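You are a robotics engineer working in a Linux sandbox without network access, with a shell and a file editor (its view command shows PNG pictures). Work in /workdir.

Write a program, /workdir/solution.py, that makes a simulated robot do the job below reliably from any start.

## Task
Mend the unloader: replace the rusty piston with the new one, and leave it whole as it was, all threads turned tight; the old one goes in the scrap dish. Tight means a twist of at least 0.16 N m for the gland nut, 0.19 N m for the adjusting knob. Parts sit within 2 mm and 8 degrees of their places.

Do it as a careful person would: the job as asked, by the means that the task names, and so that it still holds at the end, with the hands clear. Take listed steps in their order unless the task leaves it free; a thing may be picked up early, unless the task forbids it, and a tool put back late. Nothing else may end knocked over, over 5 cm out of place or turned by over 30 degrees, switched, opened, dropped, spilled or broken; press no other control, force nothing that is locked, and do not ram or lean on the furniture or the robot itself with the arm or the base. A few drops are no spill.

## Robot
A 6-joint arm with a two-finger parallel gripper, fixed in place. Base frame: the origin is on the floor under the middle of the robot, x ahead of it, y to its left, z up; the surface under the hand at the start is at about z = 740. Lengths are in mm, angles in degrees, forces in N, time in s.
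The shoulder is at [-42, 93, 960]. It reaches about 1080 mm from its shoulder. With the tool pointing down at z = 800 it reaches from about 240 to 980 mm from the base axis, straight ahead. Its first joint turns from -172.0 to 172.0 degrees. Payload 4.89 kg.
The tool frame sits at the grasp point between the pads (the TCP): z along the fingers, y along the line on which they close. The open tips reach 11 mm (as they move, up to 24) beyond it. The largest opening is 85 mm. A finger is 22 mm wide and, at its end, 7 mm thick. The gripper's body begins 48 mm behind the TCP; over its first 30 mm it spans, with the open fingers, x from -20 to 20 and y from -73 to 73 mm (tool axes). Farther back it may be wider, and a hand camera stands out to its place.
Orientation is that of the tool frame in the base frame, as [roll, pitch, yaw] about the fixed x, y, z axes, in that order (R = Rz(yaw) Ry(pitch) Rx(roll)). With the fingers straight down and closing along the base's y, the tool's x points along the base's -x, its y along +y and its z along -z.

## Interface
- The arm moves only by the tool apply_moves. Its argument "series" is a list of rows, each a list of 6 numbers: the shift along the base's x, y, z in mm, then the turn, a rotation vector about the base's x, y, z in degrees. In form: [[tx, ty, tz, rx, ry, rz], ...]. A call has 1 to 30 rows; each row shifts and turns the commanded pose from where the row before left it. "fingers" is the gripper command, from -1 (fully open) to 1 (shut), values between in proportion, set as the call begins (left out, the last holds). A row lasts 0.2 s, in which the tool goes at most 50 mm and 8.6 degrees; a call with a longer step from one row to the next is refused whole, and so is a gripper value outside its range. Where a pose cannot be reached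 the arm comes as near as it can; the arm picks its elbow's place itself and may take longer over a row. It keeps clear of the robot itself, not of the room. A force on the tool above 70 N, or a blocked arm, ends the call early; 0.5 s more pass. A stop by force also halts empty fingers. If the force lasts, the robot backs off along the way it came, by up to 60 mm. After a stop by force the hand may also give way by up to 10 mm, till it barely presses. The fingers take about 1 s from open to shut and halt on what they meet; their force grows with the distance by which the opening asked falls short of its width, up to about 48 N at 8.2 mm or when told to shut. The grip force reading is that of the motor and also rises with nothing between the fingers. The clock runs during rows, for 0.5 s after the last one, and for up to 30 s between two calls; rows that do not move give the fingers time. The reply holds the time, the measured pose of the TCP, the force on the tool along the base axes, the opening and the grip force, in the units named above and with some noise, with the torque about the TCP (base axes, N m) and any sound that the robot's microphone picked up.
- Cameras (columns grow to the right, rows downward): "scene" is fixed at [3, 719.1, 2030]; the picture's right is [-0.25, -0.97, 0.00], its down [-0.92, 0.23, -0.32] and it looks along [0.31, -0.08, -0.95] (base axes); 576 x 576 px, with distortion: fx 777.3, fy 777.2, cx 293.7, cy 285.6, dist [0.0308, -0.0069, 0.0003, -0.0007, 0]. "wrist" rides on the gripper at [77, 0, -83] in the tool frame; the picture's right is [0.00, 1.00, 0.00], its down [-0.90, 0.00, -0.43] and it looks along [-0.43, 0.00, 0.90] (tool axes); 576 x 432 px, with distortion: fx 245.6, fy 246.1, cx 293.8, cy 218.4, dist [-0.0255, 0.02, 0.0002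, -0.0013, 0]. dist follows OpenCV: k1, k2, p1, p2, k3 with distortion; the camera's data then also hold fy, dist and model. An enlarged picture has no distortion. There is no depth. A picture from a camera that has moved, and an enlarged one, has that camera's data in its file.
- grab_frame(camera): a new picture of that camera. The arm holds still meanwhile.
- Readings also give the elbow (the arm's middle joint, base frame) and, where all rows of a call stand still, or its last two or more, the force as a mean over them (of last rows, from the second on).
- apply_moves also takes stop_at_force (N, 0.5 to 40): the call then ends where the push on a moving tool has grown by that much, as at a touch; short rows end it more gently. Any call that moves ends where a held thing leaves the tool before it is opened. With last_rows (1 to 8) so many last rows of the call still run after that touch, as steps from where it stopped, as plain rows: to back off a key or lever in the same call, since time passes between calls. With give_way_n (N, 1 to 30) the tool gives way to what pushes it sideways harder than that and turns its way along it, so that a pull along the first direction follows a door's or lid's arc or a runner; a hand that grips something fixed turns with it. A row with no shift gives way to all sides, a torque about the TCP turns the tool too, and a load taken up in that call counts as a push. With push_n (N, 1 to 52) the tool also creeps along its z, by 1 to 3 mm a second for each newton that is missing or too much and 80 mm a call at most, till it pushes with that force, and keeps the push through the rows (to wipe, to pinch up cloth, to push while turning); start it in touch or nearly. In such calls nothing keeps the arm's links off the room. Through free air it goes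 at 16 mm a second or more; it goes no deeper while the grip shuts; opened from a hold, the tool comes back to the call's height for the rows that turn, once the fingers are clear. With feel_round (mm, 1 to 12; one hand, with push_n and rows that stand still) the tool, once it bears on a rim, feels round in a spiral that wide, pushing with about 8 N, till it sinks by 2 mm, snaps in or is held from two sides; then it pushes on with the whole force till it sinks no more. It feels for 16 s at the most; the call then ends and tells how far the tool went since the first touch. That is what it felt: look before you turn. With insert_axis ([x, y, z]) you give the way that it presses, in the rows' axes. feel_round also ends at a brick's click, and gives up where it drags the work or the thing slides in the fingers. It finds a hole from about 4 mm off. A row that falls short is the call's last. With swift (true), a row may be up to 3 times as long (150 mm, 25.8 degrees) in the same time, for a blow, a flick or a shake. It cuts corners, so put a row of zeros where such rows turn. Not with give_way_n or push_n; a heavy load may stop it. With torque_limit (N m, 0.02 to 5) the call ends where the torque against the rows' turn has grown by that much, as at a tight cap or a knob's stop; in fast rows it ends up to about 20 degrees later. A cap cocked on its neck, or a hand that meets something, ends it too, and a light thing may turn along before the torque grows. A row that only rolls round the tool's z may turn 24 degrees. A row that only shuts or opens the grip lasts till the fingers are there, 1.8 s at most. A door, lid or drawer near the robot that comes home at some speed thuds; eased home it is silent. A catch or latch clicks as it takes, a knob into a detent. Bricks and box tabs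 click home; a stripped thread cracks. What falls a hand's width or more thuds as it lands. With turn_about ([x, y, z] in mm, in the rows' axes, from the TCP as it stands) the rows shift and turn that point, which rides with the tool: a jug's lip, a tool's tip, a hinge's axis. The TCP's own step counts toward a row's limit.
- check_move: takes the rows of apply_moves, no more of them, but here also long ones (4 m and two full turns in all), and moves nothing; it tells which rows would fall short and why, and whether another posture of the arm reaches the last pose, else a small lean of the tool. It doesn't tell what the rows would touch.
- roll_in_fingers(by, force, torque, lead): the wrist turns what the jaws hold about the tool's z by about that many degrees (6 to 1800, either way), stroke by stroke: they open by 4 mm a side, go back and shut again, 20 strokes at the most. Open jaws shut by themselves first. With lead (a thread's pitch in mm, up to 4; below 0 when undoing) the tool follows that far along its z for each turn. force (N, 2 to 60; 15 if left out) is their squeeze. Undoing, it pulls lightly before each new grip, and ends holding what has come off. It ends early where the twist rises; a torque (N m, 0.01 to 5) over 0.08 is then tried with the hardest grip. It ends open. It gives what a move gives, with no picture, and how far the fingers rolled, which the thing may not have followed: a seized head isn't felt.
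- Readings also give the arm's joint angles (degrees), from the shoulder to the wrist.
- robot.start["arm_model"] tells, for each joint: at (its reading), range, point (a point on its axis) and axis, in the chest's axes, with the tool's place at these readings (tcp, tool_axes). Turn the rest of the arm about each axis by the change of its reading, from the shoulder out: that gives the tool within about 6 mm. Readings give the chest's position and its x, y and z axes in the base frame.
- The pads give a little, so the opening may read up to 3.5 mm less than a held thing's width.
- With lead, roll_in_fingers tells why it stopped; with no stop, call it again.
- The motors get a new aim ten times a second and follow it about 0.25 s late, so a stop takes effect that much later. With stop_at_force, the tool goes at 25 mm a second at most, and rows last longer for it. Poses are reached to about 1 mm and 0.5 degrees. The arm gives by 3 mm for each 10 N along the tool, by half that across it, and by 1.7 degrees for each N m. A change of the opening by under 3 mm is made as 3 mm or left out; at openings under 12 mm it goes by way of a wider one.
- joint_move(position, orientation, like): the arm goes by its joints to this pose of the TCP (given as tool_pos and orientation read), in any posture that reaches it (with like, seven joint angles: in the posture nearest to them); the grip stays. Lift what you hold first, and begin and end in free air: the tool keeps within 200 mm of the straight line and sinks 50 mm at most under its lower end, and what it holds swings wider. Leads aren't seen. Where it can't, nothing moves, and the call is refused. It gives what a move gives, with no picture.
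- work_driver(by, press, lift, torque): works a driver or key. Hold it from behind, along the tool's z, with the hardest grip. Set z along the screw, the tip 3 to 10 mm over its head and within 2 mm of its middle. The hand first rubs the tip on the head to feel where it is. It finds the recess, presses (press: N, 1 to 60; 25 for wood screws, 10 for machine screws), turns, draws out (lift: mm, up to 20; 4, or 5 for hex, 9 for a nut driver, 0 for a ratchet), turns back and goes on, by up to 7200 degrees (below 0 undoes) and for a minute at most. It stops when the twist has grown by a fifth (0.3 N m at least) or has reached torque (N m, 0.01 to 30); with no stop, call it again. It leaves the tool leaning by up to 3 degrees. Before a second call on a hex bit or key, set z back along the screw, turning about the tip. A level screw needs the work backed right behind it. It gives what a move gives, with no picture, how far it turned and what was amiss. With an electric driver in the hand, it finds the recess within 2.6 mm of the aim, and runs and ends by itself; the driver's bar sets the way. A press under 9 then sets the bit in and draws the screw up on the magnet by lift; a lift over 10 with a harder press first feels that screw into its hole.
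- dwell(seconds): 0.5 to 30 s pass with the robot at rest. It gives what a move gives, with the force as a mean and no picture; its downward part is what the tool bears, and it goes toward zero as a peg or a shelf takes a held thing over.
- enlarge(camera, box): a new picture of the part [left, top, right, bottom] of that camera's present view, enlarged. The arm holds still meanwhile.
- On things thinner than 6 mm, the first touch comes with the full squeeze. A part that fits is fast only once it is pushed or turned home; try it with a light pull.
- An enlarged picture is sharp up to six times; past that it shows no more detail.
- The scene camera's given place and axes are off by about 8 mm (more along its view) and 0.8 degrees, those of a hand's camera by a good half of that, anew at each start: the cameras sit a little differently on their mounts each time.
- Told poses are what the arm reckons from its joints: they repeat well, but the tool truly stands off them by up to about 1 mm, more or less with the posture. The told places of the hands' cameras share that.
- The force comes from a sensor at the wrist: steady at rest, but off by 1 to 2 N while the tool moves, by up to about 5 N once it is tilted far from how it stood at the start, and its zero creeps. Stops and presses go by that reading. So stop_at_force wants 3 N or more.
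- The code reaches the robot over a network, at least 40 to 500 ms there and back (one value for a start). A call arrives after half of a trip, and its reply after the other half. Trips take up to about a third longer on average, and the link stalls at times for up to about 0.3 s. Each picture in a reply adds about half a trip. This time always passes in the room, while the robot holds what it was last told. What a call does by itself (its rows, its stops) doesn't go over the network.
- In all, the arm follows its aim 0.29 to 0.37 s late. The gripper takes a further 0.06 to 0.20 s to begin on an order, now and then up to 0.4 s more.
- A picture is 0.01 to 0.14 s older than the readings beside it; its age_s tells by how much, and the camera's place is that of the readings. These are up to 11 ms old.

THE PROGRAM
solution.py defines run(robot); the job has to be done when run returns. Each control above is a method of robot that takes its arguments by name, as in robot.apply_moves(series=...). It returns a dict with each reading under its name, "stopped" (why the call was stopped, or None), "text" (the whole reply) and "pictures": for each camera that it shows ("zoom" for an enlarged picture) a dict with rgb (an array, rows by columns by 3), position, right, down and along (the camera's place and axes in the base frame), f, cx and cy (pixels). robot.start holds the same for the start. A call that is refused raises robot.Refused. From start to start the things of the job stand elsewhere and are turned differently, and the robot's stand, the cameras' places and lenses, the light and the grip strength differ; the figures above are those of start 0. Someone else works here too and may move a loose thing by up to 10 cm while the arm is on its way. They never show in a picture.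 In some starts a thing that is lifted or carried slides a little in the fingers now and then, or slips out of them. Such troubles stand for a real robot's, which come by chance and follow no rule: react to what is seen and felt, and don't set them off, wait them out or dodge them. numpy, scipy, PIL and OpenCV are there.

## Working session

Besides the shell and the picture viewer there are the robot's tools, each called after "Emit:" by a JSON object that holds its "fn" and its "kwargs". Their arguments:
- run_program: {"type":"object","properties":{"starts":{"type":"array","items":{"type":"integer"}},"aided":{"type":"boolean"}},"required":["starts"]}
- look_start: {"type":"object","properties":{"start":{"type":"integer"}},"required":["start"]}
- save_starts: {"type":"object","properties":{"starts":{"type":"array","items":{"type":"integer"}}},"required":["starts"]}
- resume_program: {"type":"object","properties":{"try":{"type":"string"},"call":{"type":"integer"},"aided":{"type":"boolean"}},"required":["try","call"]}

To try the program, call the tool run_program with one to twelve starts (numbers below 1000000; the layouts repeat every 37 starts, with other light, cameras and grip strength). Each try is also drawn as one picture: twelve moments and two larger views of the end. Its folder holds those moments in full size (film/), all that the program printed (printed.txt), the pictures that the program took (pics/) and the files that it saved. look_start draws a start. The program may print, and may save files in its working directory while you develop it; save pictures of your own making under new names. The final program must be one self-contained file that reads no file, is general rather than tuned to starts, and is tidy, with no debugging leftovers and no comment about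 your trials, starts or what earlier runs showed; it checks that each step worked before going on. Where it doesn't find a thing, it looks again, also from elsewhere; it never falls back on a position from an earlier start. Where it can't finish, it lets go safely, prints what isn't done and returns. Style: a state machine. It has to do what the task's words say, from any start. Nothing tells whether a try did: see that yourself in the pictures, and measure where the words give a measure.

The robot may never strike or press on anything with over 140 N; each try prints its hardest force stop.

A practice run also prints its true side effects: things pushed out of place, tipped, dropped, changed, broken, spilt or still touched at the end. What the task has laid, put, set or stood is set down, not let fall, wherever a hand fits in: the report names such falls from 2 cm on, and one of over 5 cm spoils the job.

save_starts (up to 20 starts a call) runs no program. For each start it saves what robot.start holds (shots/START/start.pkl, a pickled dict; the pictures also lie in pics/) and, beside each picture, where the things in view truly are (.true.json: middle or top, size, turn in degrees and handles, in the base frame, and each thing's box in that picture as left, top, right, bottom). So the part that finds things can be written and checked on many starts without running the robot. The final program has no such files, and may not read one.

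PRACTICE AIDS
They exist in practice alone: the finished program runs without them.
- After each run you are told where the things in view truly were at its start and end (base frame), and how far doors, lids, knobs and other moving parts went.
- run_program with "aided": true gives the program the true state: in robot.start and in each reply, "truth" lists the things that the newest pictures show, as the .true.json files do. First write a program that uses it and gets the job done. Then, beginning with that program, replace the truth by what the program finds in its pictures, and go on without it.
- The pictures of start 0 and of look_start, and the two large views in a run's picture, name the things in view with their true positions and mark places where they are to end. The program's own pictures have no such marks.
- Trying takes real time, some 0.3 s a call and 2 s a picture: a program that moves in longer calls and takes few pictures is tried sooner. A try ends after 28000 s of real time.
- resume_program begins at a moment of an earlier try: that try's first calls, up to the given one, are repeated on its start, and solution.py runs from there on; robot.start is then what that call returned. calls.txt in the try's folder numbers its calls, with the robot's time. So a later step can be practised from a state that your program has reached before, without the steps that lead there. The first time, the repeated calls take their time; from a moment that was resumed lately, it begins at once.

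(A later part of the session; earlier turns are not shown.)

```bash
cd /workdir && cat src/10_vision.py src/15_parts.py
```

```text
"""Mends the unloader valve: strips it, scraps the rusty piston, fits the new one and rebuilds it.

Lengths are in mm and angles in degrees. Heights of the valve's parts count from the bench top.
"""
import itertools
import math
from dataclasses import dataclass
from enum import Enum, auto

import cv2
import numpy as np
from scipy.optimize import least_squares, minimize
from scipy.spatial.transform import Rotation

UP = np.array([0.0, 0.0, 1.0])


# ---------------------------------------------------------------------------------- geometry

def wrap(angle):
    return (angle + 180.0) % 360.0 - 180.0


def level(angle):
    """The horizontal unit vector with this heading."""
    return np.array([math.cos(math.radians(angle)), math.sin(math.radians(angle)), 0.0])


def heading(vector):
    return math.degrees(math.atan2(vector[1], vector[0]))


def at_height(point, z):
    return np.array([point[0], point[1], z], float)


def apart(a, b):
    """Horizontal distance between points."""
    return np.linalg.norm(np.asarray(a)[..., :2] - np.asarray(b)[..., :2], axis=-1)


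def turn(vector):
    return Rotation.from_rotvec(vector, degrees=True).as_matrix()


def grid(*axes):
    """All sums of offsets along the given (direction, offsets) axes."""
    return np.array([sum(steps) for steps in itertools.product(
        *[np.outer(offsets, direction) for direction, offsets in axes])])


def around(reach, step):
    count = round(reach / step)
    return np.arange(-count, count + 1) * float(step)


@dataclass
class Pose:
    """Where a part is: the middle of its foot, and its axes (the third runs from foot to top)."""
    foot: np.ndarray
    axes: np.ndarray

    @staticmethod
    def upright(foot):
        return Pose(np.array(foot, float), np.eye(3))

    @property
    def axis(self):
        return self.axes[:, 2]

    @property
    def lean(self):
        return math.degrees(math.acos(np.clip(self.axis[2], -1.0, 1.0)))

    def point(self, height):
        return self.foot + self.axis * height

    def shifted(self, shift):
        return Pose(self.foot + shift, self.axes)

    def turned(self, vector, height):
        """Turned about the point of its axis at this height."""
        axes = turn(vector) @ self.axes
        return Pose(self.point(height) - axes[:, 2] * height, axes)


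@dataclass
class Shape:
    """A turned part: (bottom, top, radius) segments less their chamfers, of which one may be a hexagon,
    a bore right through, and (height, radius) rings that show on it."""
    height: float
    segments: tuple
    bore: float = 0.0
    rings: tuple = ()
    hexagon: int = -1

    @property
    def radius(self):
        return max(segment[2] for segment in self.segments)

    @property
    def size(self):
        return math.hypot(self.height / 2, self.radius)

    def contains(self, points):
        radial, z = np.hypot(points[..., 0], points[..., 1]), points[..., 2]
        inside = np.zeros(z.shape, bool)
        for i, (low, high, radius) in enumerate(self.segments):
            if i == self.hexagon:
                phase = np.arctan2(points[..., 1], points[..., 0]) % (math.pi / 3) - math.pi / 6
                radius = radius * math.cos(math.pi / 6) / np.cos(phase)
            inside |= (z > low + 0.05) & (z < high - 0.05) & (radial < radius - 0.15)
        return inside & (radial > self.bore + 0.15 if self.bore else True)

    def outline(self, eye, above):
        """The short lines (starts, ends) of the edges seen from an eye in the part's own frame."""
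        def loop(z, radius, corners):
            angles = np.linspace(0, 2 * math.pi, corners + 1)
            return np.column_stack([radius * np.cos(angles), radius * np.sin(angles), np.full(corners + 1, z)])

        def split(a, b):
            return np.linspace(a, b, 2 + int(np.linalg.norm(b - a) / 3))

        lines = [loop(z, radius, 24) for z, radius in self.rings]
        if self.bore:
            lines += [loop(z, self.bore, 18) for z in (self.segments[0][0], self.segments[-1][1])]
        for i, (low, high, radius) in enumerate(self.segments):
            if i == self.hexagon:
                bottom, top = loop(low, radius, 6), loop(high, radius, 6)
                for k in range(6):
                    lines += [split(bottom[k], bottom[k + 1]), split(top[k], top[k + 1]), split(bottom[k], top[k])]
                continue
            lines += [loop(z, radius, int(12 + 1.5 * radius)) for z in (low, high)]
            if math.hypot(eye[0], eye[1]) > radius:
                spread = math.degrees(math.acos(radius / math.hypot(eye[0], eye[1])))
                for side in (-1, 1):
                    rim = level(heading(eye) + side * spread) * radius
                    lines.append(split(rim + UP * low, rim + UP * high))
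        starts, ends = np.vstack([line[:-1] for line in lines]), np.vstack([line[1:] for line in lines])
        sight = (eye - starts) / np.linalg.norm(eye - starts, axis=1)[:, None]
        path = starts[:, None] + sight[:, None] * np.geomspace(0.6, 2 * self.size, 22)[:, None]
        seen = ~self.contains(path).any(axis=1) & (starts[:, 2] >= above)
        return starts[seen], ends[seen]


# ---------------------------------------------------------------------------------- pictures

class View:
    """A picture with its camera; mount is the camera's error (shift, turn) in its own axes."""

    def __init__(self, picture, mount=(0.0,) * 6):
        self.rgb = np.asarray(picture["rgb"], np.float32)
        told = Rotation.from_matrix(np.column_stack([picture[k] for k in ("right", "down", "along")])).as_matrix()
        self.eye = np.array(picture["position"], float) + told @ np.array(mount[:3])
        self.axes = told @ turn(mount[3:])
        self.focal = np.array([picture["f"], picture.get("fy", picture["f"])], float)
        self.centre = np.array([picture["cx"], picture["cy"]], float)
        self.dist = np.array(picture.get("dist", np.zeros(5)), float)
        self.fields = {}

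    def project(self, points):
        local = (np.asarray(points) - self.eye) @ self.axes
        xy = local[..., :2] / np.maximum(local[..., 2:], 1.0)
        if self.dist.any():
            k1, k2, p1, p2, k3 = self.dist
            x, y = xy[..., 0], xy[..., 1]
            r2 = np.minimum(x * x + y * y, 4.0)
            gain = 1 + r2 * (k1 + r2 * (k2 + r2 * k3))
            xy = np.stack([x * gain + 2 * p1 * x * y + p2 * (r2 + 2 * x * x),
                           y * gain + 2 * p2 * x * y + p1 * (r2 + 2 * y * y)], axis=-1)
        return xy * self.focal + self.centre

    def rays(self, pixels):
        xy = (np.asarray(pixels, float).reshape(-1, 1, 2) - self.centre) / self.focal
        xy = cv2.undistortPoints(xy, np.eye(3), self.dist)[:, 0]
        return np.column_stack([xy, np.ones(len(xy))]) @ self.axes.T

    def on_plane(self, pixels, z):
        rays = self.rays(pixels)
        return self.eye + rays * ((z - self.eye[2]) / rays[:, 2:])

    def scale(self, point):
        """Pixels to the millimetre at this point."""
        return self.focal[0] / max((point - self.eye) @ self.axes[:, 2], 1.0)

    def sample(self, image, points):
        """An image of this view at a 2-D array of points; zero outside the picture."""
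        pixels = self.project(points).astype(np.float32)
        return cv2.remap(image, pixels[..., 0], pixels[..., 1], cv2.INTER_LINEAR)

    def tint(self, blur=1.0):
        """Per pixel: log brightness, redness and blueness. The last two hardly change in shadow."""
        logs = np.log(cv2.GaussianBlur(self.rgb, (0, 0), blur) + 4.0)
        return np.dstack([logs[..., 1], logs[..., 0] - logs[..., 1], logs[..., 2] - logs[..., 1]])

    def edges(self, blur):
        """Sharp edges as (cos, sin) of twice their normal's angle, spread over blur pixels."""
        if not self.fields:
            logs = np.log(cv2.GaussianBlur(self.rgb, (0, 0), 1.3) + 16.0)
            gx, gy = (cv2.Sobel(logs, cv2.CV_32F, *order, scale=0.125) for order in ((1, 0), (0, 1)))
            field = np.dstack([(gx * gx - gy * gy).sum(axis=2), 2 * (gx * gy).sum(axis=2)])
            strength = np.sqrt(np.linalg.norm(field, axis=2, keepdims=True)) + 1e-6
            self.fields[0] = field / (strength * (strength + 0.04))
        blur = max(0.5, round(2 * blur) / 2)
        if blur not in self.fields:
            narrow, wide = (cv2.GaussianBlur(self.fields[0], (0, 0), s) for s in (blur, 2 * blur + 6))
            self.fields[blur] = (narrow - wide) * math.hypot(1.0, blur / 2.5)
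        return self.fields[blur]


class Matcher:
    """Fits a shape's edges to one or more views. Edges lower than above on the part are left out."""

    def __init__(self, views, shape, above=-1.0):
        self.views, self.shape, self.above = views, shape, above

    def scores(self, pose, shifts, blur):
        total = np.zeros(len(shifts))
        for view in self.views:
            starts, ends = (pose.foot + p @ pose.axes.T
                            for p in self.shape.outline((view.eye - pose.foot) @ pose.axes, self.above))
            dx, dy = (view.project(ends) - view.project(starts)).T
            length = np.hypot(dx, dy) + 1e-6
            normals = np.column_stack([dy * dy - dx * dx, -2 * dx * dy]) / (length * length.sum())[:, None]
            field = view.edges(blur * view.scale(pose.point(self.shape.height / 2)))
            total += np.einsum("spk,pk->s", view.sample(field, (starts + ends) / 2 + shifts[:, None]), normals)
        return total / len(self.views)

    def scan(self, poses, shifts, blur):
        """The best shift of each pose, best first."""
        found = []
        for pose in poses:
            scores = self.scores(pose, shifts, blur)
            found.append((scores.max(), pose.shifted(shifts[scores.argmax()])))
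        return [pose for _, pose in sorted(found, key=lambda item: -item[0])]

    def polish(self, pose, slides, turns, blur):
        """Climbs to the best fit along the given directions and about the given axes: (score, pose)."""
        slides, turns = np.reshape(slides, (-1, 3)), np.reshape(turns, (-1, 3))
        degrees = math.degrees(1.0 / self.shape.size)

        def moved(x):
            spin = x[len(slides):] @ turns * degrees
            return pose.shifted(x[:len(slides)] @ slides).turned(spin, self.shape.height / 2)

        x = np.zeros(len(slides) + len(turns))
        for width in (blur, 0.15):
            result = minimize(lambda v: -self.scores(moved(v), np.zeros((1, 3)), width)[0], x, method="Nelder-Mead",
                              options={"initial_simplex": np.vstack([x, x + np.eye(len(x)) * (width + 0.2)]),
                                       "xatol": width / 4, "fatol": 1.0, "maxfev": 40 * len(x)})
            x = result.x
        return -result.fun, moved(x)

    def spins(self, pose, step):
        """The pose at each turn about its own axis that makes a difference."""
        angles = np.arange(0, 60, step) if self.shape.hexagon >= 0 else [0]
        return [pose.turned(pose.axis * angle, 0) for angle in angles]

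    def fit(self, poses, shifts, slides, turns, blur=0.6, keep=3):
        """Scans the poses and shifts, then polishes the best few: (score, pose)."""
        best = self.scan([spun for pose in poses for spun in self.spins(pose, 12)], shifts, blur)[:keep]
        own = self.shape.hexagon >= 0 and len(turns) < 3
        return max((self.polish(pose, slides, list(turns) + [pose.axis] * own, blur) for pose in best),
                   key=lambda item: item[0])


# ---------------------------------------------------------------------------------- the valve's parts

BODY_TOP = 82.0
STEM_TOP = 150.0
KNOB_TOP = 156.0
PITCH = 1.5
DISC_RADIUS = 13.0      # the red disc on the knob
DISC_PROUD = 0.8        # how far it shows above the knob's top
HOLDER_FLOOR = 3.0      # the new piston stands head down in a holder
HOLDER_TOP = 22.0
DISH_HALF = (70.0, 45.0)
DISH_FLOOR = 4.0
DISH_RIM = 25.0


@dataclass(eq=False)
class Part:
    name: str
    shape: Shape
    match: float            # least edge score that counts as seeing it
    width: float            # between the pads
    grip: float             # height on the part that the pads aim at
    bite: float             # how far the fingertips pass that height
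    seat: float             # height of its foot in the whole valve
    rim: float              # height at which its foot is caught if it misses
    play: float = 1.8       # how far off the axis it still goes on
    thread: float = 0.0     # length of its thread
    twist: float = 0.0      # torque that it is tightened to, N m
    reversible: bool = False
    colour: object = None   # test of its (redness, blueness) against the bench's
    pose: Pose = None       # None while it is in the hand or lost

    def middle(self, pose):
        return pose.point(self.shape.height / 2)

    def ways(self, pose):
        """The poses that are the same thing as this one."""
        flipped = pose.turned(pose.axes[:, 0] * 180, self.shape.height / 2)
        return [pose, flipped] if self.reversible else [pose]

    def hull(self, pose):
        """Points round each segment of the part: segments x points x 3."""
        ring = np.array([level(angle) for angle in range(0, 360, 20)])
        ends = [np.vstack([ring * radius + UP * low, ring * radius + UP * high])
                for low, high, radius in self.shape.segments]
        return pose.foot + np.array(ends) @ pose.axes.T

    def span(self, pose):
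        """Its lowest and highest z."""
        z = np.append(self.hull(pose)[..., 2], [pose.foot[2], pose.point(self.shape.height)[2]])
        return z.min(), z.max()


def make_parts():
    """The parts over the piston in the order in which they come off, the rusty piston and the new one."""
    def washer(name, seat):
        return Part(name, Shape(9, ((0.2, 8.8, 12.9),), bore=5.1), 0.24, width=26, grip=4.5, bite=3,
                    seat=seat, rim=STEM_TOP, reversible=True)

    def piston(name, colour):
        return Part(name, Shape(95, ((0, 20.5, 7.5), (20.5, 93.8, 4.5)), rings=((95, 2.9),)), 0.18, width=9,
                    grip=77, bite=12, seat=55, rim=BODY_TOP, colour=colour)

    knob = Part("adjusting knob", Shape(86, ((0.5, 50, 23.2), (50, 83.4, 24.8)), rings=((86 + DISC_PROUD, DISC_RADIUS),)),
                0.15, width=50, grip=68, bite=25, seat=70, rim=BODY_TOP, play=1.0, thread=6.0, twist=0.28)
    spring = Part("valve spring", Shape(30, ((3, 27.7, 10.75),), bore=6.75), 0.13, width=22, grip=15, bite=11,
                  seat=105, rim=STEM_TOP, reversible=True, colour=lambda red, blue: blue > 0.4)
    nut = Part("gland nut", Shape(19, ((0, 6.5, 8.5), (6.5, 19, 15.5)), bore=4.85, hexagon=1), 0.22, width=27,
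               grip=12, bite=5, seat=77, rim=STEM_TOP, thread=4.5, twist=0.24)
    return ([knob, washer("top washer", 135), spring, washer("lower washer", 96), nut],
            piston("rusty piston", lambda red, blue: red > 0.14), piston("new piston", lambda red, blue: red < 0.14))
```

```bash
cd /workdir && cat src/20_arm.py src/30_scene.py
```

```text
# ---------------------------------------------------------------------------------- the arm

TILTS = (-35.0, 55.0)   # tilts at which camera and hand stay off the bench
WRIST_BACK = 242.0      # from the TCP back to the wrist


class Setback(Exception):
    """A step went wrong in a way that calls for another try."""


class Failure(Exception):
    """The job cannot go on."""


def attitude(yaw, tilt=0.0):
    """Tool axes: fingers down, camera towards the heading yaw; a tilt swings the fingers that way."""
    return turn(UP * yaw) @ turn([180.0, 0.0, 0.0]) @ turn([0.0, tilt, 0.0])


def fingertip(opening):
    """How far the fingertips reach beyond the TCP."""
    return float(np.interp(opening, (0, 26, 50, 70, 85), (23.8, 23.6, 21.3, 16.6, 10.5)))


def finger_depth(opening, tilt):
    """How far the lowest corner of the fingers is under the TCP."""
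    return fingertip(opening) * math.cos(math.radians(tilt)) + 11 * abs(math.sin(math.radians(tilt)))


def hand_balls(opening):
    """The fingers and the rest of the hand as (x, y, z, radius) balls in the tool frame."""
    tip, half = fingertip(opening), opening / 2
    side = [(x, half + 3.5, tip - back, 3.5) for x in (-7.5, 0, 7.5) for back in (3.5, 11, 19)]
    side += [(x, half + 9, tip - 28, 9) for x in (-4, 4)] + [(0, half + 15, tip - 45, 14)]
    rest = [(0, half / 2 + 37, -36, 17), (0, 55, -56, 19), (0, 22, -70, 24)]
    body = [(0, 0, z, 42) for z in (-95, -130, -170)] + [(77, 0, -90, 30), (50, 0, -105, 25), (0, 0, -WRIST_BACK, 62)]

    def both(balls):
        return [(x, sign * y, z, radius) for x, y, z, radius in balls for sign in (-1, 1)]
    return np.array(both(side)), np.array(both(rest) + body)


class Arm:
    """Turns goals into rows. It keeps the commanded pose, from which the rows count."""

    def __init__(self, robot):
        self.robot, self.reading = robot, robot.start
        start = robot.start
        chest_axes = np.array(start["chest axes"]).T
        self.shoulder = np.array(start["chest position"]) + chest_axes @ start["arm_model"]["point"][0]
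        self.aim, self.aim_axes = self.position, self.axes
        self.yaw, self.tilt = self.near_home(self.aim, heading(self.axes[:, 0])), 0.0
        self.load = None        # width of what is being carried
        self.mount = np.zeros(6)
        self.lens = start["pictures"]["wrist"]
        told = View(self.lens)
        self.camera = (self.axes.T @ (told.eye - self.position), self.axes.T @ told.axes)

    @property
    def position(self):
        return np.array(self.reading["tool_pos"], float)

    @property
    def axes(self):
        return Rotation.from_euler("xyz", self.reading["orientation"], degrees=True).as_matrix()

    @property
    def opening(self):
        return self.reading["gripper_width"]

    @property
    def push(self):
        """The upward force on the tool."""
        return self.reading.get("mean force", self.reading["contact_force"])[2]

    def home(self, point):
        """The yaw that has the camera towards the robot, and the last joint in the middle of its range."""
        return heading(point - self.shoulder) + 180.0

    def near_home(self, point, yaw):
        return self.home(point) + wrap(yaw - self.home(point))

    def stretch(self, point, axes):
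        """By how much this pose is beyond easy reach."""
        wrist = point - axes[:, 2] * WRIST_BACK
        distance = np.linalg.norm(wrist - self.shoulder)
        return max(0.0, distance - 880.0, 260.0 - apart(wrist, self.shoulder))

    def rows(self, path):
        """Rows through these (x, y, z, yaw, tilt) waypoints."""
        poses = [(self.aim, self.aim_axes)] + [(point[:3], attitude(*point[3:])) for point in path]
        return [[*map(float, p - p0), *map(float, Rotation.from_matrix(r @ r0.T).as_rotvec(degrees=True))]
                for (p0, r0), (p, r) in zip(poses, poses[1:])]

    def follow(self, path, **options):
        """Runs through the waypoints. Returns False if the arm was stopped on the way."""
        for first in range(0, len(path), 30):
            chunk, start = np.array(path[first:first + 30]), self.aim
            self.reading = self.robot.apply_moves(series=self.rows(chunk), **options)
            stopped = self.reading["stopped"]
            if not stopped:
                self.aim, (self.yaw, self.tilt) = chunk[-1, :3], chunk[-1, 3:]
                self.aim_axes = attitude(self.yaw, self.tilt)
            elif "stop_at_force" in options and "measured" not in stopped:
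                way = (chunk[-1, :3] - start) / max(np.linalg.norm(chunk[-1, :3] - start), 1e-6)
                self.aim = start + way * ((self.position - start) @ way)
                self.aim_axes = attitude(self.yaw, self.tilt)
            else:
                self.aim, self.aim_axes = self.position, self.axes
                middle = (self.yaw + chunk[-1, 3]) / 2
                self.yaw = middle + wrap(heading(self.axes[:, 1]) + 90 - middle)
                self.tilt = math.degrees(math.atan2(self.axes[:, 2] @ level(self.yaw), -self.axes[2, 2]))
            if self.load and self.opening < self.load - 5:
                self.load = None
                raise Setback("it slipped out of the fingers")
            if stopped:
                return False
        return True

    def move(self, to=None, yaw=None, tilt=None, step=30.0, spin=8.0, rest=1, **options):
        """A straight move in rows of at most step mm and spin degrees, and rest rows at its end."""
        start = np.array([*self.aim, self.yaw, self.tilt])
        end = np.array([*(self.aim if to is None else to), self.yaw if yaw is None else yaw,
                        self.tilt if tilt is None else tilt])
        count = math.ceil(max(1, np.linalg.norm((end - start)[:3]) / step, np.linalg.norm((end - start)[3:]) / spin))
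        return self.follow([*np.linspace(start, end, count + 1)[1:], *[end] * rest], **options)

    def rise(self, by, **options):
        return self.move(self.aim + UP * by, **options)

    def roll(self, yaw, by=0.0, spin=20.0, **options):
        """Turns the upright tool about its own axis, rising by so much meanwhile."""
        self.move(tilt=0.0, rest=0) if abs(self.tilt) > 1.5 else None
        return self.move(self.aim + UP * by, yaw, 0.0, spin=spin, **options)

    def fingers(self, opening):
        self.move(fingers=float(np.clip(1 - opening / 42.5, -1, 1)))

    def route(self, to, yaw, tilt, height):
        """Corners of the way to a pose: up to the height, round the robot's base, and down."""
        start = at_height(self.aim, max(self.aim[2], height))
        end = at_height(to, max(to[2], height))
        homes, radii = (self.home(start), self.home(end)), (apart(start, self.shoulder), apart(end, self.shoulder))
        corners = [[*start, self.yaw, self.tilt]]
        for home, radius, *rest in np.linspace([homes[0], radii[0], start[2], self.yaw, self.tilt],
                                               [homes[1], radii[1], end[2], yaw, tilt], 9)[1:]:
            corners.append([*(self.shoulder - level(home) * radius)[:2], *rest])
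        return np.array(corners + [[*to, yaw, tilt]])

    def can_reach(self, to, yaw, tilt, height):
        return not self.robot.check_move(series=self.rows(self.route(to, yaw, tilt, height)))["would fall short"]

    def travel(self, to, yaw, tilt, height):
        """Goes to a pose through free air, crossing at this height or more."""
        corners, here = self.route(to, yaw, tilt, height), np.array([*self.aim, self.yaw, self.tilt])
        path = []
        for leg in ([here, corners[0]], corners[:-1], corners[-2:]):
            change = np.diff(leg, axis=0)
            rows = len(change) * max(np.linalg.norm(change[:, :3], axis=1).max() / 35,
                                     np.linalg.norm(change[:, 3:], axis=1).max() / 7.5)
            at = np.linspace(0, len(change), math.ceil(rows - 0.01) + 1)[1:]
            path += list(np.column_stack([np.interp(at, range(len(leg)), column) for column in np.transpose(leg)]))
        if not self.follow(path + [corners[-1]]):
            raise Setback("the arm was stopped on its way")
        if np.linalg.norm(self.position - to) > 4:
            raise Setback("the arm fell short")
        self.aim = self.aim + 0.3 * (self.position - self.aim)
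        drift = Rotation.from_matrix(self.axes @ self.aim_axes.T).as_rotvec(degrees=True)
        self.aim_axes = turn(0.3 * drift) @ self.aim_axes

    def touch(self, z, force=3.0, slow=5.0, beyond=6.0):
        """Sinks towards a contact expected at this z of the TCP. Returns True once something is felt."""
        if self.aim[2] > z + slow + 1:
            if not self.move(at_height(self.aim, z + slow), step=4.0, rest=0, stop_at_force=force + 2):
                return True
        return not self.move(at_height(self.aim, min(z, self.aim[2]) - beyond), step=1.2, rest=0, stop_at_force=force)

    def frame(self):
        return View(self.robot.grab_frame(camera="wrist")["pictures"]["wrist"], self.mount)

    def zoom_picture(self, point, half):
        """An enlarged wrist picture that covers half mm each way round this point."""
        right, down, along = (self.axes @ self.camera[1]).T
        view = View({**self.lens, "position": self.position + self.axes @ self.camera[0],
                     "right": right, "down": down, "along": along}, self.mount)
        size = np.array(view.rgb.shape[1::-1], float)
        box = size * np.clip(2 * half * view.scale(point) / size[1], 1 / 6, 1)
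        corner = np.clip(view.project(point) - box / 2, 0, size - box)
        return self.robot.enlarge(camera="wrist", box=[int(v) for v in (*corner, *(corner + box))])["pictures"]["zoom"]

    def zoom(self, point, half):
        return View(self.zoom_picture(point, half), self.mount)


# ---------------------------------------------------------------------------------- the knob's disc

def red_discs(view):
    """The red discs with a dark ring round them, each as its rim in pixels."""
    rgb = cv2.GaussianBlur(view.rgb, (0, 0), 0.7)
    redness = (rgb[..., 0] - rgb[..., 1:].max(axis=2)) / (rgb[..., 0] + 20)
    angles = np.linspace(0, 2 * math.pi, 48, endpoint=False)
    rims = []
    for contour in cv2.findContours((redness > 0.38).astype(np.uint8), cv2.RETR_LIST, cv2.CHAIN_APPROX_NONE)[0]:
        if cv2.contourArea(contour) < 30 or len(contour) < 12:
            continue
        centre, (a, b), angle = cv2.fitEllipse(contour)
        if min(a, b) < 0.5 * max(a, b) or abs(cv2.contourArea(contour) / (math.pi * a * b / 4) - 1) > 0.12:
            continue
        spokes = np.column_stack([(a + 1) * np.cos(angles), (b + 1) * np.sin(angles)]) @ turn(UP * angle)[:2, :2].T / 2
        steps = np.linspace(0.6, 1.4, 81)
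        pixels = (centre + spokes[:, None] * steps[:, None]).astype(np.float32)
        seen = cv2.remap(rgb, pixels[..., 0], pixels[..., 1], cv2.INTER_LINEAR)
        red = seen[..., 0] - seen[..., 1]
        inner, outer = red[:, :20].mean(axis=1, keepdims=True), red[:, -10:].mean(axis=1, keepdims=True)
        ring = seen[:, -5:, 0].mean(axis=1) / seen[:, :20, 0].mean(axis=1)
        if np.percentile(ring, 75) < 0.7:
            reach = steps[0] + 0.01 * (np.clip((red - outer) / np.maximum(inner - outer, 1), 0, 1) > 0.5).sum(axis=1)
            rims.append(centre + spokes * (reach[:, None] - 0.005))
    return rims


def disc_place(view, rim):
    """Where a level disc of the knob's size would be if it made this rim, and how unround it would be."""
    points = view.on_plane(rim, view.eye[2] - 100.0)
    centre = points.mean(axis=0)
    radii = apart(points, centre)
    return view.eye + (centre - view.eye) * DISC_RADIUS / radii.mean(), radii.std() / radii.mean()


def calibrate(pictures, rims, disc):
    """The wrist camera's mount error, the disc's place at the given height, and the misfit in mm."""
    def misfit(x):
        errors = [apart(View(picture, x[:6]).on_plane(rim, disc[2]), x[6:]) - DISC_RADIUS
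                  for picture, rim in zip(pictures, rims)]
        return np.concatenate(errors + [x[:3] / 10, x[3:6]])

    result = least_squares(misfit, [0.0] * 6 + list(disc[:2]), loss="soft_l1", f_scale=0.5, diff_step=1e-6)
    return result.x[:6], at_height(result.x[6:], disc[2]), np.abs(result.fun[:-6]).mean()


# ---------------------------------------------------------------------------------- the bench

def kernel(inner, outer):
    """Rewards a filled inner mask and a void in the rest of the outer one."""
    band = outer & ~inner
    return (inner / inner.sum() - band / band.sum()).astype(np.float32)


class Bench:
    """A map of the bench top round the valve, made from the survey's views."""

    CELL = 2.0
    REACH = 440.0

    def __init__(self, valve, views):
        self.z = valve[2]
        x, y = np.meshgrid(around(self.REACH, self.CELL), around(self.REACH, self.CELL))
        self.cells = valve + np.dstack([x, y, np.zeros_like(x)])
        self.colour = np.zeros(3)
        near = (np.hypot(x, y) > 80) & (np.hypot(x, y) < 170)
        tints = np.vstack([self.chart(view)[near] for view in views])
        tints = tints[tints[:, 0] > 3.5]
        self.colour = np.median(tints, axis=0)
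        for _ in range(3):
            self.colour = np.median(tints[np.linalg.norm((tints - self.colour)[:, 1:], axis=1) < 0.1], axis=0)
        self.before = [self.chart(view, 8) for view in views]
        bare = np.any([self.bare(self.chart(view)) for view in views], axis=0).astype(np.uint8)
        self.free = cv2.morphologyEx(cv2.medianBlur(bare, 5), cv2.MORPH_OPEN, np.ones((7, 7), np.uint8))

    def chart(self, view, height=0.0):
        """A view's tint against the bench's, cell by cell at this height."""
        return view.sample(view.tint(), self.cells + UP * height) - self.colour.astype(np.float32)

    @staticmethod
    def visible(chart):
        """Neither outside the picture nor behind the black hand."""
        return cv2.erode((chart[..., 0] > -1.15).astype(np.uint8), np.ones((3, 3), np.uint8)) > 0

    @staticmethod
    def bare(tint):
        return (np.linalg.norm(tint[..., 1:], axis=-1) < 0.13) & (tint[..., 0] > -1.25)

    def mean(self, charts, values):
        """The mean of one value per chart, over the charts that show each cell."""
        seen = np.array([self.visible(chart) for chart in charts])
        return ((seen * np.array(values)).sum(axis=0) / np.maximum(seen.sum(axis=0), 1)).astype(np.float32)

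    def room(self):
        """Each cell's distance from all that is not bare bench."""
        return cv2.distanceTransform(np.pad(self.free, 1), cv2.DIST_L2, 5)[1:-1, 1:-1] * self.CELL

    def block(self, point, radius):
        self.free[apart(self.cells, point) < radius] = 0

    def clutter(self):
        """Points along the edges of all that is not bare bench."""
        edge = (self.free == 0) & (cv2.dilate(self.free, np.ones((9, 9), np.uint8)) > 0)
        return self.cells[::4, ::4][edge[::4, ::4]]

    def offsets(self, reach):
        return np.meshgrid(around(reach, self.CELL), around(reach, self.CELL))

    def peaks(self, image, least, spacing, count):
        """The places of the highest peaks of a map."""
        image, found = image.copy(), []
        while len(found) < count and image.max() > least:
            found.append(self.cells[np.unravel_index(image.argmax(), image.shape)])
            image[apart(self.cells, found[-1]) < spacing] = 0
        return found

    def find_dish(self, views):
        """The middle and heading of the yellow scrap dish, or None."""
        charts = [self.chart(view, 0.75 * DISH_RIM) for view in views]
        yellow = self.mean(charts, [np.where(chart[..., 2] < -0.3, 0.5, -0.5) for chart in charts])
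        x, y = self.offsets(DISH_HALF[0] + 34)
        best = (0.55, None)
        for angle in range(0, 180, 3):
            c, s, _ = level(angle)
            beyond = np.maximum(abs(x * c + y * s) - DISH_HALF[0], abs(y * c - x * s) - DISH_HALF[1])
            fit = cv2.filter2D(yellow, -1, kernel(beyond < 1, beyond < 15), borderType=cv2.BORDER_CONSTANT)
            if fit.max() > best[0]:
                best = (fit.max(), (self.cells[np.unravel_index(fit.argmax(), fit.shape)], angle))
        return best[1]

    def grey_blocks(self, views):
        """Places that look like the new piston's holder."""
        charts = [self.chart(view, 0.7 * HOLDER_TOP) for view in views]
        grey = self.mean(charts, [(chart[..., 2] > 0.13) & (chart[..., 2] < 0.5) for chart in charts])
        radius = np.hypot(*self.offsets(50))
        return self.peaks(cv2.filter2D(grey, -1, kernel(radius < 20, (radius < 20) | (abs(radius - 42) < 8))),
                          0.1, 40, 6)

    def changes(self, views, known, radius):
        """Places of about this radius that changed since the survey, whose poses these views repeat.
        The known things, each given by points round it, are left out."""
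        values, window = [], np.ones((3, 3), np.uint8)
        for view, before in zip(views, self.before):
            now = self.chart(view, 8)
            now -= np.median((now - before)[self.bare(before) & self.visible(before)], axis=0)
            change = np.maximum(0, np.maximum(now - cv2.dilate(before, window), cv2.erode(before, window) - now))
            value = (np.clip((np.linalg.norm(change[..., 1:], axis=2) - 0.03) / 0.12, 0, 1)
                     + 0.4 * np.clip(change[..., 0] - 0.15, 0, 1))
            hidden = np.zeros(view.rgb.shape[:2], np.uint8)
            for points in known:
                cv2.fillConvexPoly(hidden, cv2.convexHull(view.project(points).astype(np.int32)), 1)
            hidden = view.sample(cv2.dilate(hidden, np.ones((7, 7), np.uint8)), self.cells + UP * 8)
            values.append(value * (hidden == 0))
        change = cv2.GaussianBlur(self.mean(self.before, values), (0, 0), 0.7 * radius / self.CELL)
        return self.peaks(change, 0.015, 25 + radius, 6)
```

```bash
cd /workdir && sed -n 1,400p src/40_job.py
```

```text
# ---------------------------------------------------------------------------------- seeing the parts

BENCH_GUESS = 740.0     # the bench top, roughly; a touch on the knob gives it exactly
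LOOKOUT = 360.0         # height of the TCP over the bench while the room is still unknown
CROSSING = 196.0        # height of the TCP at which the empty hand clears the whole valve
FLAT = np.eye(3)[:2]


def square(reach, step, heights=(0.0,)):
    return grid((FLAT[0], around(reach, step)), (FLAT[1], around(reach, step)), (UP, heights))


class Site:
    """The valve, the bench and the parts as far as they are known, and the looks that keep them so."""

    def __init__(self, arm):
        self.arm = arm
        self.stack, self.rusty, self.new = make_parts()
        self.parts = self.stack + [self.rusty, self.new]
        self.valve = None       # where the valve's axis meets the bench
        self.bench = None
        self.dish = None        # (middle, heading)
        self.holder = None
        self.at_survey = []     # hulls of the parts as they stood in the survey's views

    def level_z(self, height):
        return self.valve[2] + height

    def on_axis(self, height):
        return self.valve + UP * height

    def on_valve(self, pose):
        return apart(pose.foot, self.valve) < 6 and pose.lean < 12

    def in_dish(self, point):
        middle, angle = self.dish
        return all(abs((point - middle) @ level(angle + 90 * i)) < DISH_HALF[i] for i in (0, 1))

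    def placed(self, but):
        return [part for part in self.parts if part is not but and part.pose is not None]

    def obstacles(self, part):
        """The known things other than this part, as upright (x, y, radius, top) posts."""
        posts = [(*self.valve[:2], radius, self.level_z(top)) for radius, top in ((27, BODY_TOP), (56, 58), (64, 9))]
        if self.holder is not None:
            posts.append((*self.holder[:2], 28, self.level_z(HOLDER_TOP)))
        if self.dish:
            middle, angle = self.dish
            for i, side, along in itertools.product((0, 1), (-1, 1), np.linspace(-1, 1, 15)):
                point = (middle + level(angle + 90 * i) * side * (DISH_HALF[i] - 2)
                         + level(angle + 90 * (1 - i)) * along * (DISH_HALF[1 - i] - 2))
                posts.append((*point[:2], 3, self.level_z(DISH_RIM)))
        for other in self.placed(part):
            for low, high, radius in other.shape.segments:
                for height in np.linspace(low, high, 2 + int((high - low) / 10)):
                    point = other.pose.point(height)
                    posts.append((*point[:2], radius, point[2] + radius * math.sin(math.radians(other.pose.lean))))
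        return np.array(posts)

    def clutter(self, near):
        """The things nearby that are only known not to be bench, as posts."""
        points = self.bench.clutter()
        points = points[(apart(points, near) < 330) & (apart(points, self.valve) > 85)]
        if self.holder is not None:
            points = points[apart(points, self.holder) > 45]
        points = points[[not self.in_dish(self.dish[0] + (point - self.dish[0]) * 0.8) for point in points]]
        return np.column_stack([points[:, :2], np.full((len(points), 2), (4.0, self.level_z(90)))])

    def clearance(self, point, axes, opening, posts):
        """The least gap between the hand at this pose and the posts, or the bench."""
        fingers, rest = hand_balls(opening)
        balls = np.vstack([fingers, rest])
        centres = point + balls[:, :3] @ axes.T
        gap = (centres[:, 2] - balls[:, 3])[len(fingers):].min() - self.valve[2]
        if len(posts):
            beside = apart(centres[:, None], posts) - posts[:, 2]
            over = centres[:, 2:] - posts[:, 3]
            outside = np.hypot(np.maximum(beside, 0), np.maximum(over, 0))
            gap = min(gap, (outside + np.minimum(np.maximum(beside, over), 0) - balls[:, 3:]).min())
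        return gap

    def survey_views(self):
        """Four views from high up that between them show the bench all round the valve."""
        arm, views = self.arm, []
        home = arm.home(self.valve)
        arm.fingers(85)
        for inward, sideways, height, swing in ((80, 130, 310, 75), (200, 0, 310, 0), (80, -130, 310, -75), (30, 0, 260, 0)):
            point = self.on_axis(height) + level(home) * inward + level(home + 90) * sideways
            arm.travel(point, home + swing, 0.0, self.level_z(310))
            views.append(arm.frame())
        return views

    def is_part(self, part, fit, views):
        """Whether a fitted (score, pose) is good enough, has the part's colour and is no other known part."""
        score, pose = fit
        middle = part.middle(pose)
        if score < part.match or any(other.shape.height == part.shape.height and other is not self.rusty
                                     and np.linalg.norm(other.middle(other.pose) - middle) < 7
                                     for other in self.placed(part)):
            return False
        if part.colour is None:
            return True
        line = np.array([[pose.point(part.shape.height * share) for share in np.linspace(0.35, 0.95, 20)]])
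        tints = np.vstack([view.sample(view.tint(2.0), line)[0] for view in views]) - self.bench.colour
        return part.colour(*np.median(tints, axis=0)[1:])

    def matcher(self, part, pose, views):
        """A matcher that leaves out a piston's head where the valve or the holder hides it."""
        sunk = self.on_valve(pose) or (pose.lean < 12 and (self.holder is None or apart(pose.foot, self.holder) < 6))
        return Matcher(views, part.shape, 28.0 if sunk and part in (self.rusty, self.new) else -1.0)

    def confirm(self, part, pose, reach=8.0):
        """Looks for the part close to this pose. Returns its pose, or None."""
        views = [self.arm.zoom(part.middle(pose), part.shape.size + reach + 2)]
        matcher = self.matcher(part, pose, views)
        if self.on_valve(pose):
            fit = matcher.fit([pose], square(1.8, 0.6), FLAT, [])
        else:
            fit = matcher.fit([pose], square(reach, 0.7), FLAT, [UP] if 12 < pose.lean < 168 else [])
        return fit[1] if self.is_part(part, fit, views) else None

    def height_on_valve(self, part, lowest, highest):
        """Looks for the part on the valve's axis with its foot between these heights. Returns its pose, or None."""
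        pose = Pose.upright(self.on_axis(lowest))
        views = [self.arm.zoom(part.middle(pose) + UP * (highest - lowest) / 2, part.shape.size + (highest - lowest) / 3 + 8)]
        sideways = self.arm.axes[:, 1]
        shifts = grid((UP, np.arange(0, highest - lowest + 0.1, 0.5)), (sideways, around(1.2, 0.6)))
        fit = self.matcher(part, pose, views).fit([pose], shifts, [UP, sideways], [])
        return fit[1] if self.is_part(part, fit, views) else None

    def over_valve(self):
        self.arm.travel(self.on_axis(CROSSING), self.arm.home(self.valve), 0.0, self.level_z(CROSSING))

    def close_views(self, part, place):
        """Enlarged views of a place on the bench from two sides, or none if the arm cannot get near."""
        arm, views = self.arm, []
        home = arm.home(place)
        for inward in (0, 50, 100, 150):
            point = at_height(place, self.level_z(CROSSING + 10)) + level(home) * inward
            if arm.stretch(point, attitude(home)) < 35 and arm.can_reach(point, home, 0.0, point[2]):
                arm.fingers(85)
                for swing in (-55, 55):
                    arm.travel(point, home + swing, 0.0, point[2])
                    views.append(arm.zoom(place + UP * part.shape.size / 2, 1.3 * part.shape.size + 26))
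                break
        return views

    def resting_poses(self, part, place):
        """The ways the part can stand or lie on the bench with its middle at this place, in groups."""
        shape = part.shape
        standing = Pose.upright(at_height(place, self.valve[2]))
        groups = [[standing]]
        if not part.reversible and shape.radius > 10:
            groups.append([standing.turned([180, 0, 0], shape.height / 2)])
        radius = (shape.segments[0][2] + shape.segments[-1][2]) / 2 if shape.hexagon < 0 else 13.5
        centred = standing.shifted(UP * (radius - shape.height / 2))
        angles = np.arange(0, 180 if part.reversible else 360, 360 / round(1.1 * shape.size + 12))
        return groups + [[centred.turned(level(angle) * 90, shape.height / 2) for angle in angles]]

    def fit_resting(self, part, place, views):
        """The best (score, pose) of the part at rest near a place: on the bench, the valve's plate or the dish."""
        blur = 0.9 + part.shape.size / 45
        shifts = square(14 + 0.5 * part.shape.size, 1.3 * blur, (0.0, 4.0, 8.0))
        fits = []
        for poses in self.resting_poses(part, place):
            matcher = self.matcher(part, poses[0], views)
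            coarse = matcher.scan([spun for pose in poses for spun in matcher.spins(pose, 20)], shifts, blur)[:4]
            fits.append(matcher.fit(coarse, square(2.4, 0.8, around(2, 1)), np.eye(3), [] if len(poses) == 1 else np.eye(3),
                                    blur=0.8, keep=2))
        return max(fits, key=lambda fit: fit[0])

    def fit_leaning(self, part, place, views):
        """The best (score, pose) of the part near a place at any slant, as when it leans on something."""
        shape, matcher = part.shape, Matcher(views, part.shape)
        step = 900 / (shape.size + 25)
        centred = Pose.upright(at_height(place, self.valve[2] - shape.height / 2))
        poses = [centred.turned(level(angle) * lean, shape.height / 2)
                 for lean in np.arange(step / 2, 95 if part.reversible else 180, step)
                 for angle in np.arange(0, 360, step / math.sin(math.radians(lean)))]
        top = BODY_TOP + 25 if apart(place, self.valve) < 60 else shape.size + 22
        coarse = matcher.scan(poses, square(21, 3, np.arange(5.0, top, 3.5)), 2.0)[:8]
        return matcher.fit(coarse, square(3, 1, around(3, 1)), np.eye(3), np.eye(3), blur=1.0)

    def examine(self, part, places):
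        """Takes a close look at these places in turn. Returns the part's pose, or None."""
        looks = []
        for place in places:
            views = self.close_views(part, place)
            if views:
                looks.append((place, views))
                fit = self.fit_resting(part, place, views)
                if self.is_part(part, fit, views):
                    return fit[1]
        for place, views in looks[:3]:
            fit = self.fit_leaning(part, place, views)
            if self.is_part(part, fit, views):
                return fit[1]
        return None

    def search(self, part):
        """Looks for a lost part: first on the valve, then wherever the bench has changed."""
        self.arm.fingers(85)
        self.over_valve()
        pose = self.height_on_valve(part, part.seat - 2, min(part.rim, part.seat + 25) + 2)
        if pose is not None:
            return pose
        views = self.survey_views()
        self.dish = self.bench.find_dish(views) or self.dish
        known = self.at_survey + [hull for other in self.placed(part) for hull in other.hull(other.pose)]
        return self.examine(part, self.bench.changes(views, known, part.shape.size / 2 + 2) + [self.valve])

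    def held_pose(self, part, believed):
        """The pose of the part in the fingers. A slide shows exactly; any other change only if it is plain."""
        matcher = Matcher([self.arm.zoom(part.middle(believed) - UP * 6, part.shape.size + 14)], part.shape)
        ahead, across, along = self.arm.axes.T
        slid = matcher.fit([believed], grid((UP, np.arange(-part.bite - 20, 6, 0.5))), [UP, across], [])
        turned = [believed.turned(across * angle, part.grip) for angle in around(30, 5)]
        moved = matcher.fit(turned, grid((ahead, around(9, 1)), (along, np.arange(-5, 22, 1.0))),
                            [ahead, across, along], [across])
        if moved[0] > max(slid[0] + 0.13, part.match):
            return moved[1].shifted(across * ((believed.foot - moved[1].foot) @ across))
        drop = slid[1].foot[2] - believed.foot[2]
        return believed.shifted(UP * drop) if abs(drop) > 2 and slid[0] > 0.7 * part.match else believed


# ---------------------------------------------------------------------------------- the job

class State(Enum):
    FIND_VALVE = auto()
    CALIBRATE = auto()
    SURVEY = auto()
    NEXT_STEP = auto()
    SEARCH = auto()
    PICK = auto()
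    UNSCREW = auto()
    LIFT = auto()
    PARK = auto()
    SCRAP = auto()
    FIT = auto()
    TIGHTEN = auto()
    INSPECT = auto()
    WITHDRAW = auto()
    DONE = auto()


@dataclass
class Step:
    """A part and the state that delivers it: PARK, SCRAP or FIT."""
    part: Part
    goal: State
    picks: int = 0
    searches: int = 0
    blocked: tuple = ()     # tool axes with which the fingers did not get down to it

    def __str__(self):
        return f"{self.goal.name.lower()} the {self.part.name}"


class Job:
    """The state machine. Each state is the method of its name and returns the next state."""

    def __init__(self, robot):
        self.robot = robot
        self.arm = Arm(robot)
        self.site = site = Site(self.arm)
        self.steps = ([Step(part, State.PARK) for part in site.stack] + [Step(site.rusty, State.SCRAP)]
                      + [Step(part, State.FIT) for part in [site.new] + site.stack[::-1]])
        self.held = None        # the carried part's pose in the tool frame
        self.setbacks = 0

    @property
    def step(self):
        return self.steps[0]

    @property
    def part(self):
        return self.step.part

    def run(self):
        state = State.FIND_VALVE
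        while state is not State.DONE:
            try:
                try:
                    state = getattr(self, state.name.lower())()
                except (Setback, self.robot.Refused) as setback:
                    state = self.recover(state, setback)
            except (Failure, Setback, self.robot.Refused) as failure:
                print(f"Cannot go on: {failure}.")
                state = State.DONE if state is State.WITHDRAW else State.WITHDRAW
        print("Not done: " + "; ".join(map(str, self.steps)) + "." if self.steps else "The unloader is mended.")

    def recover(self, state, setback):
        """Gets the hand free after a setback and tells where to go on."""
        print(f"Setback in {state.name}: {setback}.")
        self.setbacks += 1
        if self.setbacks > 25 or state is State.WITHDRAW:
            raise Failure("too many setbacks")
        if self.site.bench is None or self.site.new.pose is None and state is State.SURVEY:
            self.arm.rise(20)
            return State.FIND_VALVE
        if self.arm.load:
            return State.PARK if state is not State.LIFT and self.rise_with_load() else self.let_go()
        return self.let_go()

    def let_go(self):
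        arm = self.arm
        arm.load = self.held = None
        arm.fingers(max(arm.opening, self.part.width + 16))
        self.robot.dwell(seconds=1.5)
        arm.move(at_height(arm.aim, max(arm.aim[2], self.site.level_z(CROSSING))))
        self.part.pose = None
        return State.NEXT_STEP

    # -- getting to know the place

    def find_valve(self):
        """Finds the knob's red disc in the cameras' views, from more places if need be."""
        arm, height = self.arm, BENCH_GUESS + LOOKOUT
        views, start = [View(picture) for picture in self.robot.start["pictures"].values()], arm.home(arm.aim)
        for azimuth in sorted((-55, -20, 20, 55), key=lambda angle: abs(wrap(angle + 180 - start))) + [None]:
            hints = [(abs(disc_place(view, rim)[0][2] - BENCH_GUESS - KNOB_TOP),
                      view.on_plane(rim.mean(axis=0), BENCH_GUESS + KNOB_TOP)[0]) for view in views for rim in red_discs(view)]
            for _, hint in sorted(hints, key=lambda item: item[0])[:3]:
                if 300 < apart(hint, arm.shoulder) < 1100 and self.valve_near(hint):
                    return State.CALIBRATE
            if azimuth is not None:
                point = at_height(arm.shoulder + level(azimuth) * 480, height + 50)
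                arm.travel(point, arm.home(point), 0.0, height)
                views = [arm.frame(), View(self.robot.grab_frame(camera="scene")["pictures"]["scene"])]
        raise Failure("the valve was not found")

    def valve_near(self, hint):
        """Checks with the wrist camera for a level disc of the right size and height near the hint."""
        arm, height = self.arm, BENCH_GUESS + LOOKOUT
        home = arm.home(hint)
        arm.travel(at_height(hint + level(home) * max(110, apart(hint, arm.shoulder) - 780), height), home, 0.0, height)
        view = arm.frame()
        for place, _ in (disc_place(view, rim) for rim in red_discs(view)):
            if abs(place[2] - BENCH_GUESS - KNOB_TOP) < 70:
                close = arm.zoom(place, 40)
                for disc, unround in (disc_place(close, rim) for rim in red_discs(close)):
                    if unround < 0.04 and apart(disc, place) < 30:
                        self.site.valve = disc - UP * KNOB_TOP
                        return True
        return False

    def calibrate(self):
        """Circles the knob to get the valve's axis and the camera's mount, and touches it for the height."""
        arm, site = self.arm, self.site
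        home, pictures, rims = arm.home(site.valve), [], []
        arm.fingers(85)
        for swing, height, inward in ((0, 62, 0), (-130, 56, 0), (-130, 24, 0), (0, 24, 0), (130, 24, 0), (130, 56, 0),
                                      (65, 56, -35), (0, 56, 0)):
            point = site.on_axis(KNOB_TOP + height) + level(home + swing) * inward
            arm.move(point, home + swing, spin=8 if np.linalg.norm(point - arm.aim) > 1 else 20, rest=2)
            picture = arm.zoom_picture(site.on_axis(KNOB_TOP), 26)
            for rim in sorted(red_discs(View(picture)), key=np.ptp)[-1:]:
                pictures.append(picture)
                rims.append(rim)
            if len(rims) == 1:
                site.valve = disc_place(View(pictures[0]), rims[0])[0] - UP * KNOB_TOP
        if len(rims) < 6:
            raise Setback("the knob's disc was not seen from all sides")
        rough = calibrate(pictures, rims, site.on_axis(KNOB_TOP))[1]
        arm.move(rough + UP * (fingertip(0) + 24), fingers=-1.0)
        arm.fingers(0)
        if not arm.touch(rough[2] + fingertip(0), slow=14, beyond=14):
            raise Setback("the knob's top was not felt")
        top = arm.position[2] - fingertip(0)
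        arm.rise(15)
        arm.mount, disc, misfit = calibrate(pictures, rims, at_height(rough, top + DISC_PROUD))
        if misfit > 0.6:
            raise Setback("the views of the knob do not agree")
        site.valve = at_height(disc, top - KNOB_TOP)
        for part in site.stack + [site.rusty]:
            part.pose = Pose.upright(site.on_axis(part.seat))
        return State.SURVEY

    def survey(self):
        """Maps the bench and finds the dish and the new piston before anything is taken apart."""
        site = self.site
        views = site.survey_views()
        site.bench = Bench(site.valve, views)
        site.dish = site.bench.find_dish(views)
        if site.dish is None:
            raise Setback("the scrap dish was not seen")
        blocks = [place for place in site.bench.grey_blocks(views) if apart(place, site.valve) > 70]
        site.new.pose = site.examine(site.new, blocks)
        if site.new.pose is None:
            raise Setback("the new piston was not seen")
        if site.new.pose.lean < 12:
            site.holder = site.new.pose.foot
        site.at_survey = [hull for part in (site.stack[0], site.new) for hull in part.hull(part.pose)]
        return State.NEXT_STEP

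    def next_step(self):
        if not self.steps:
            return State.INSPECT
```

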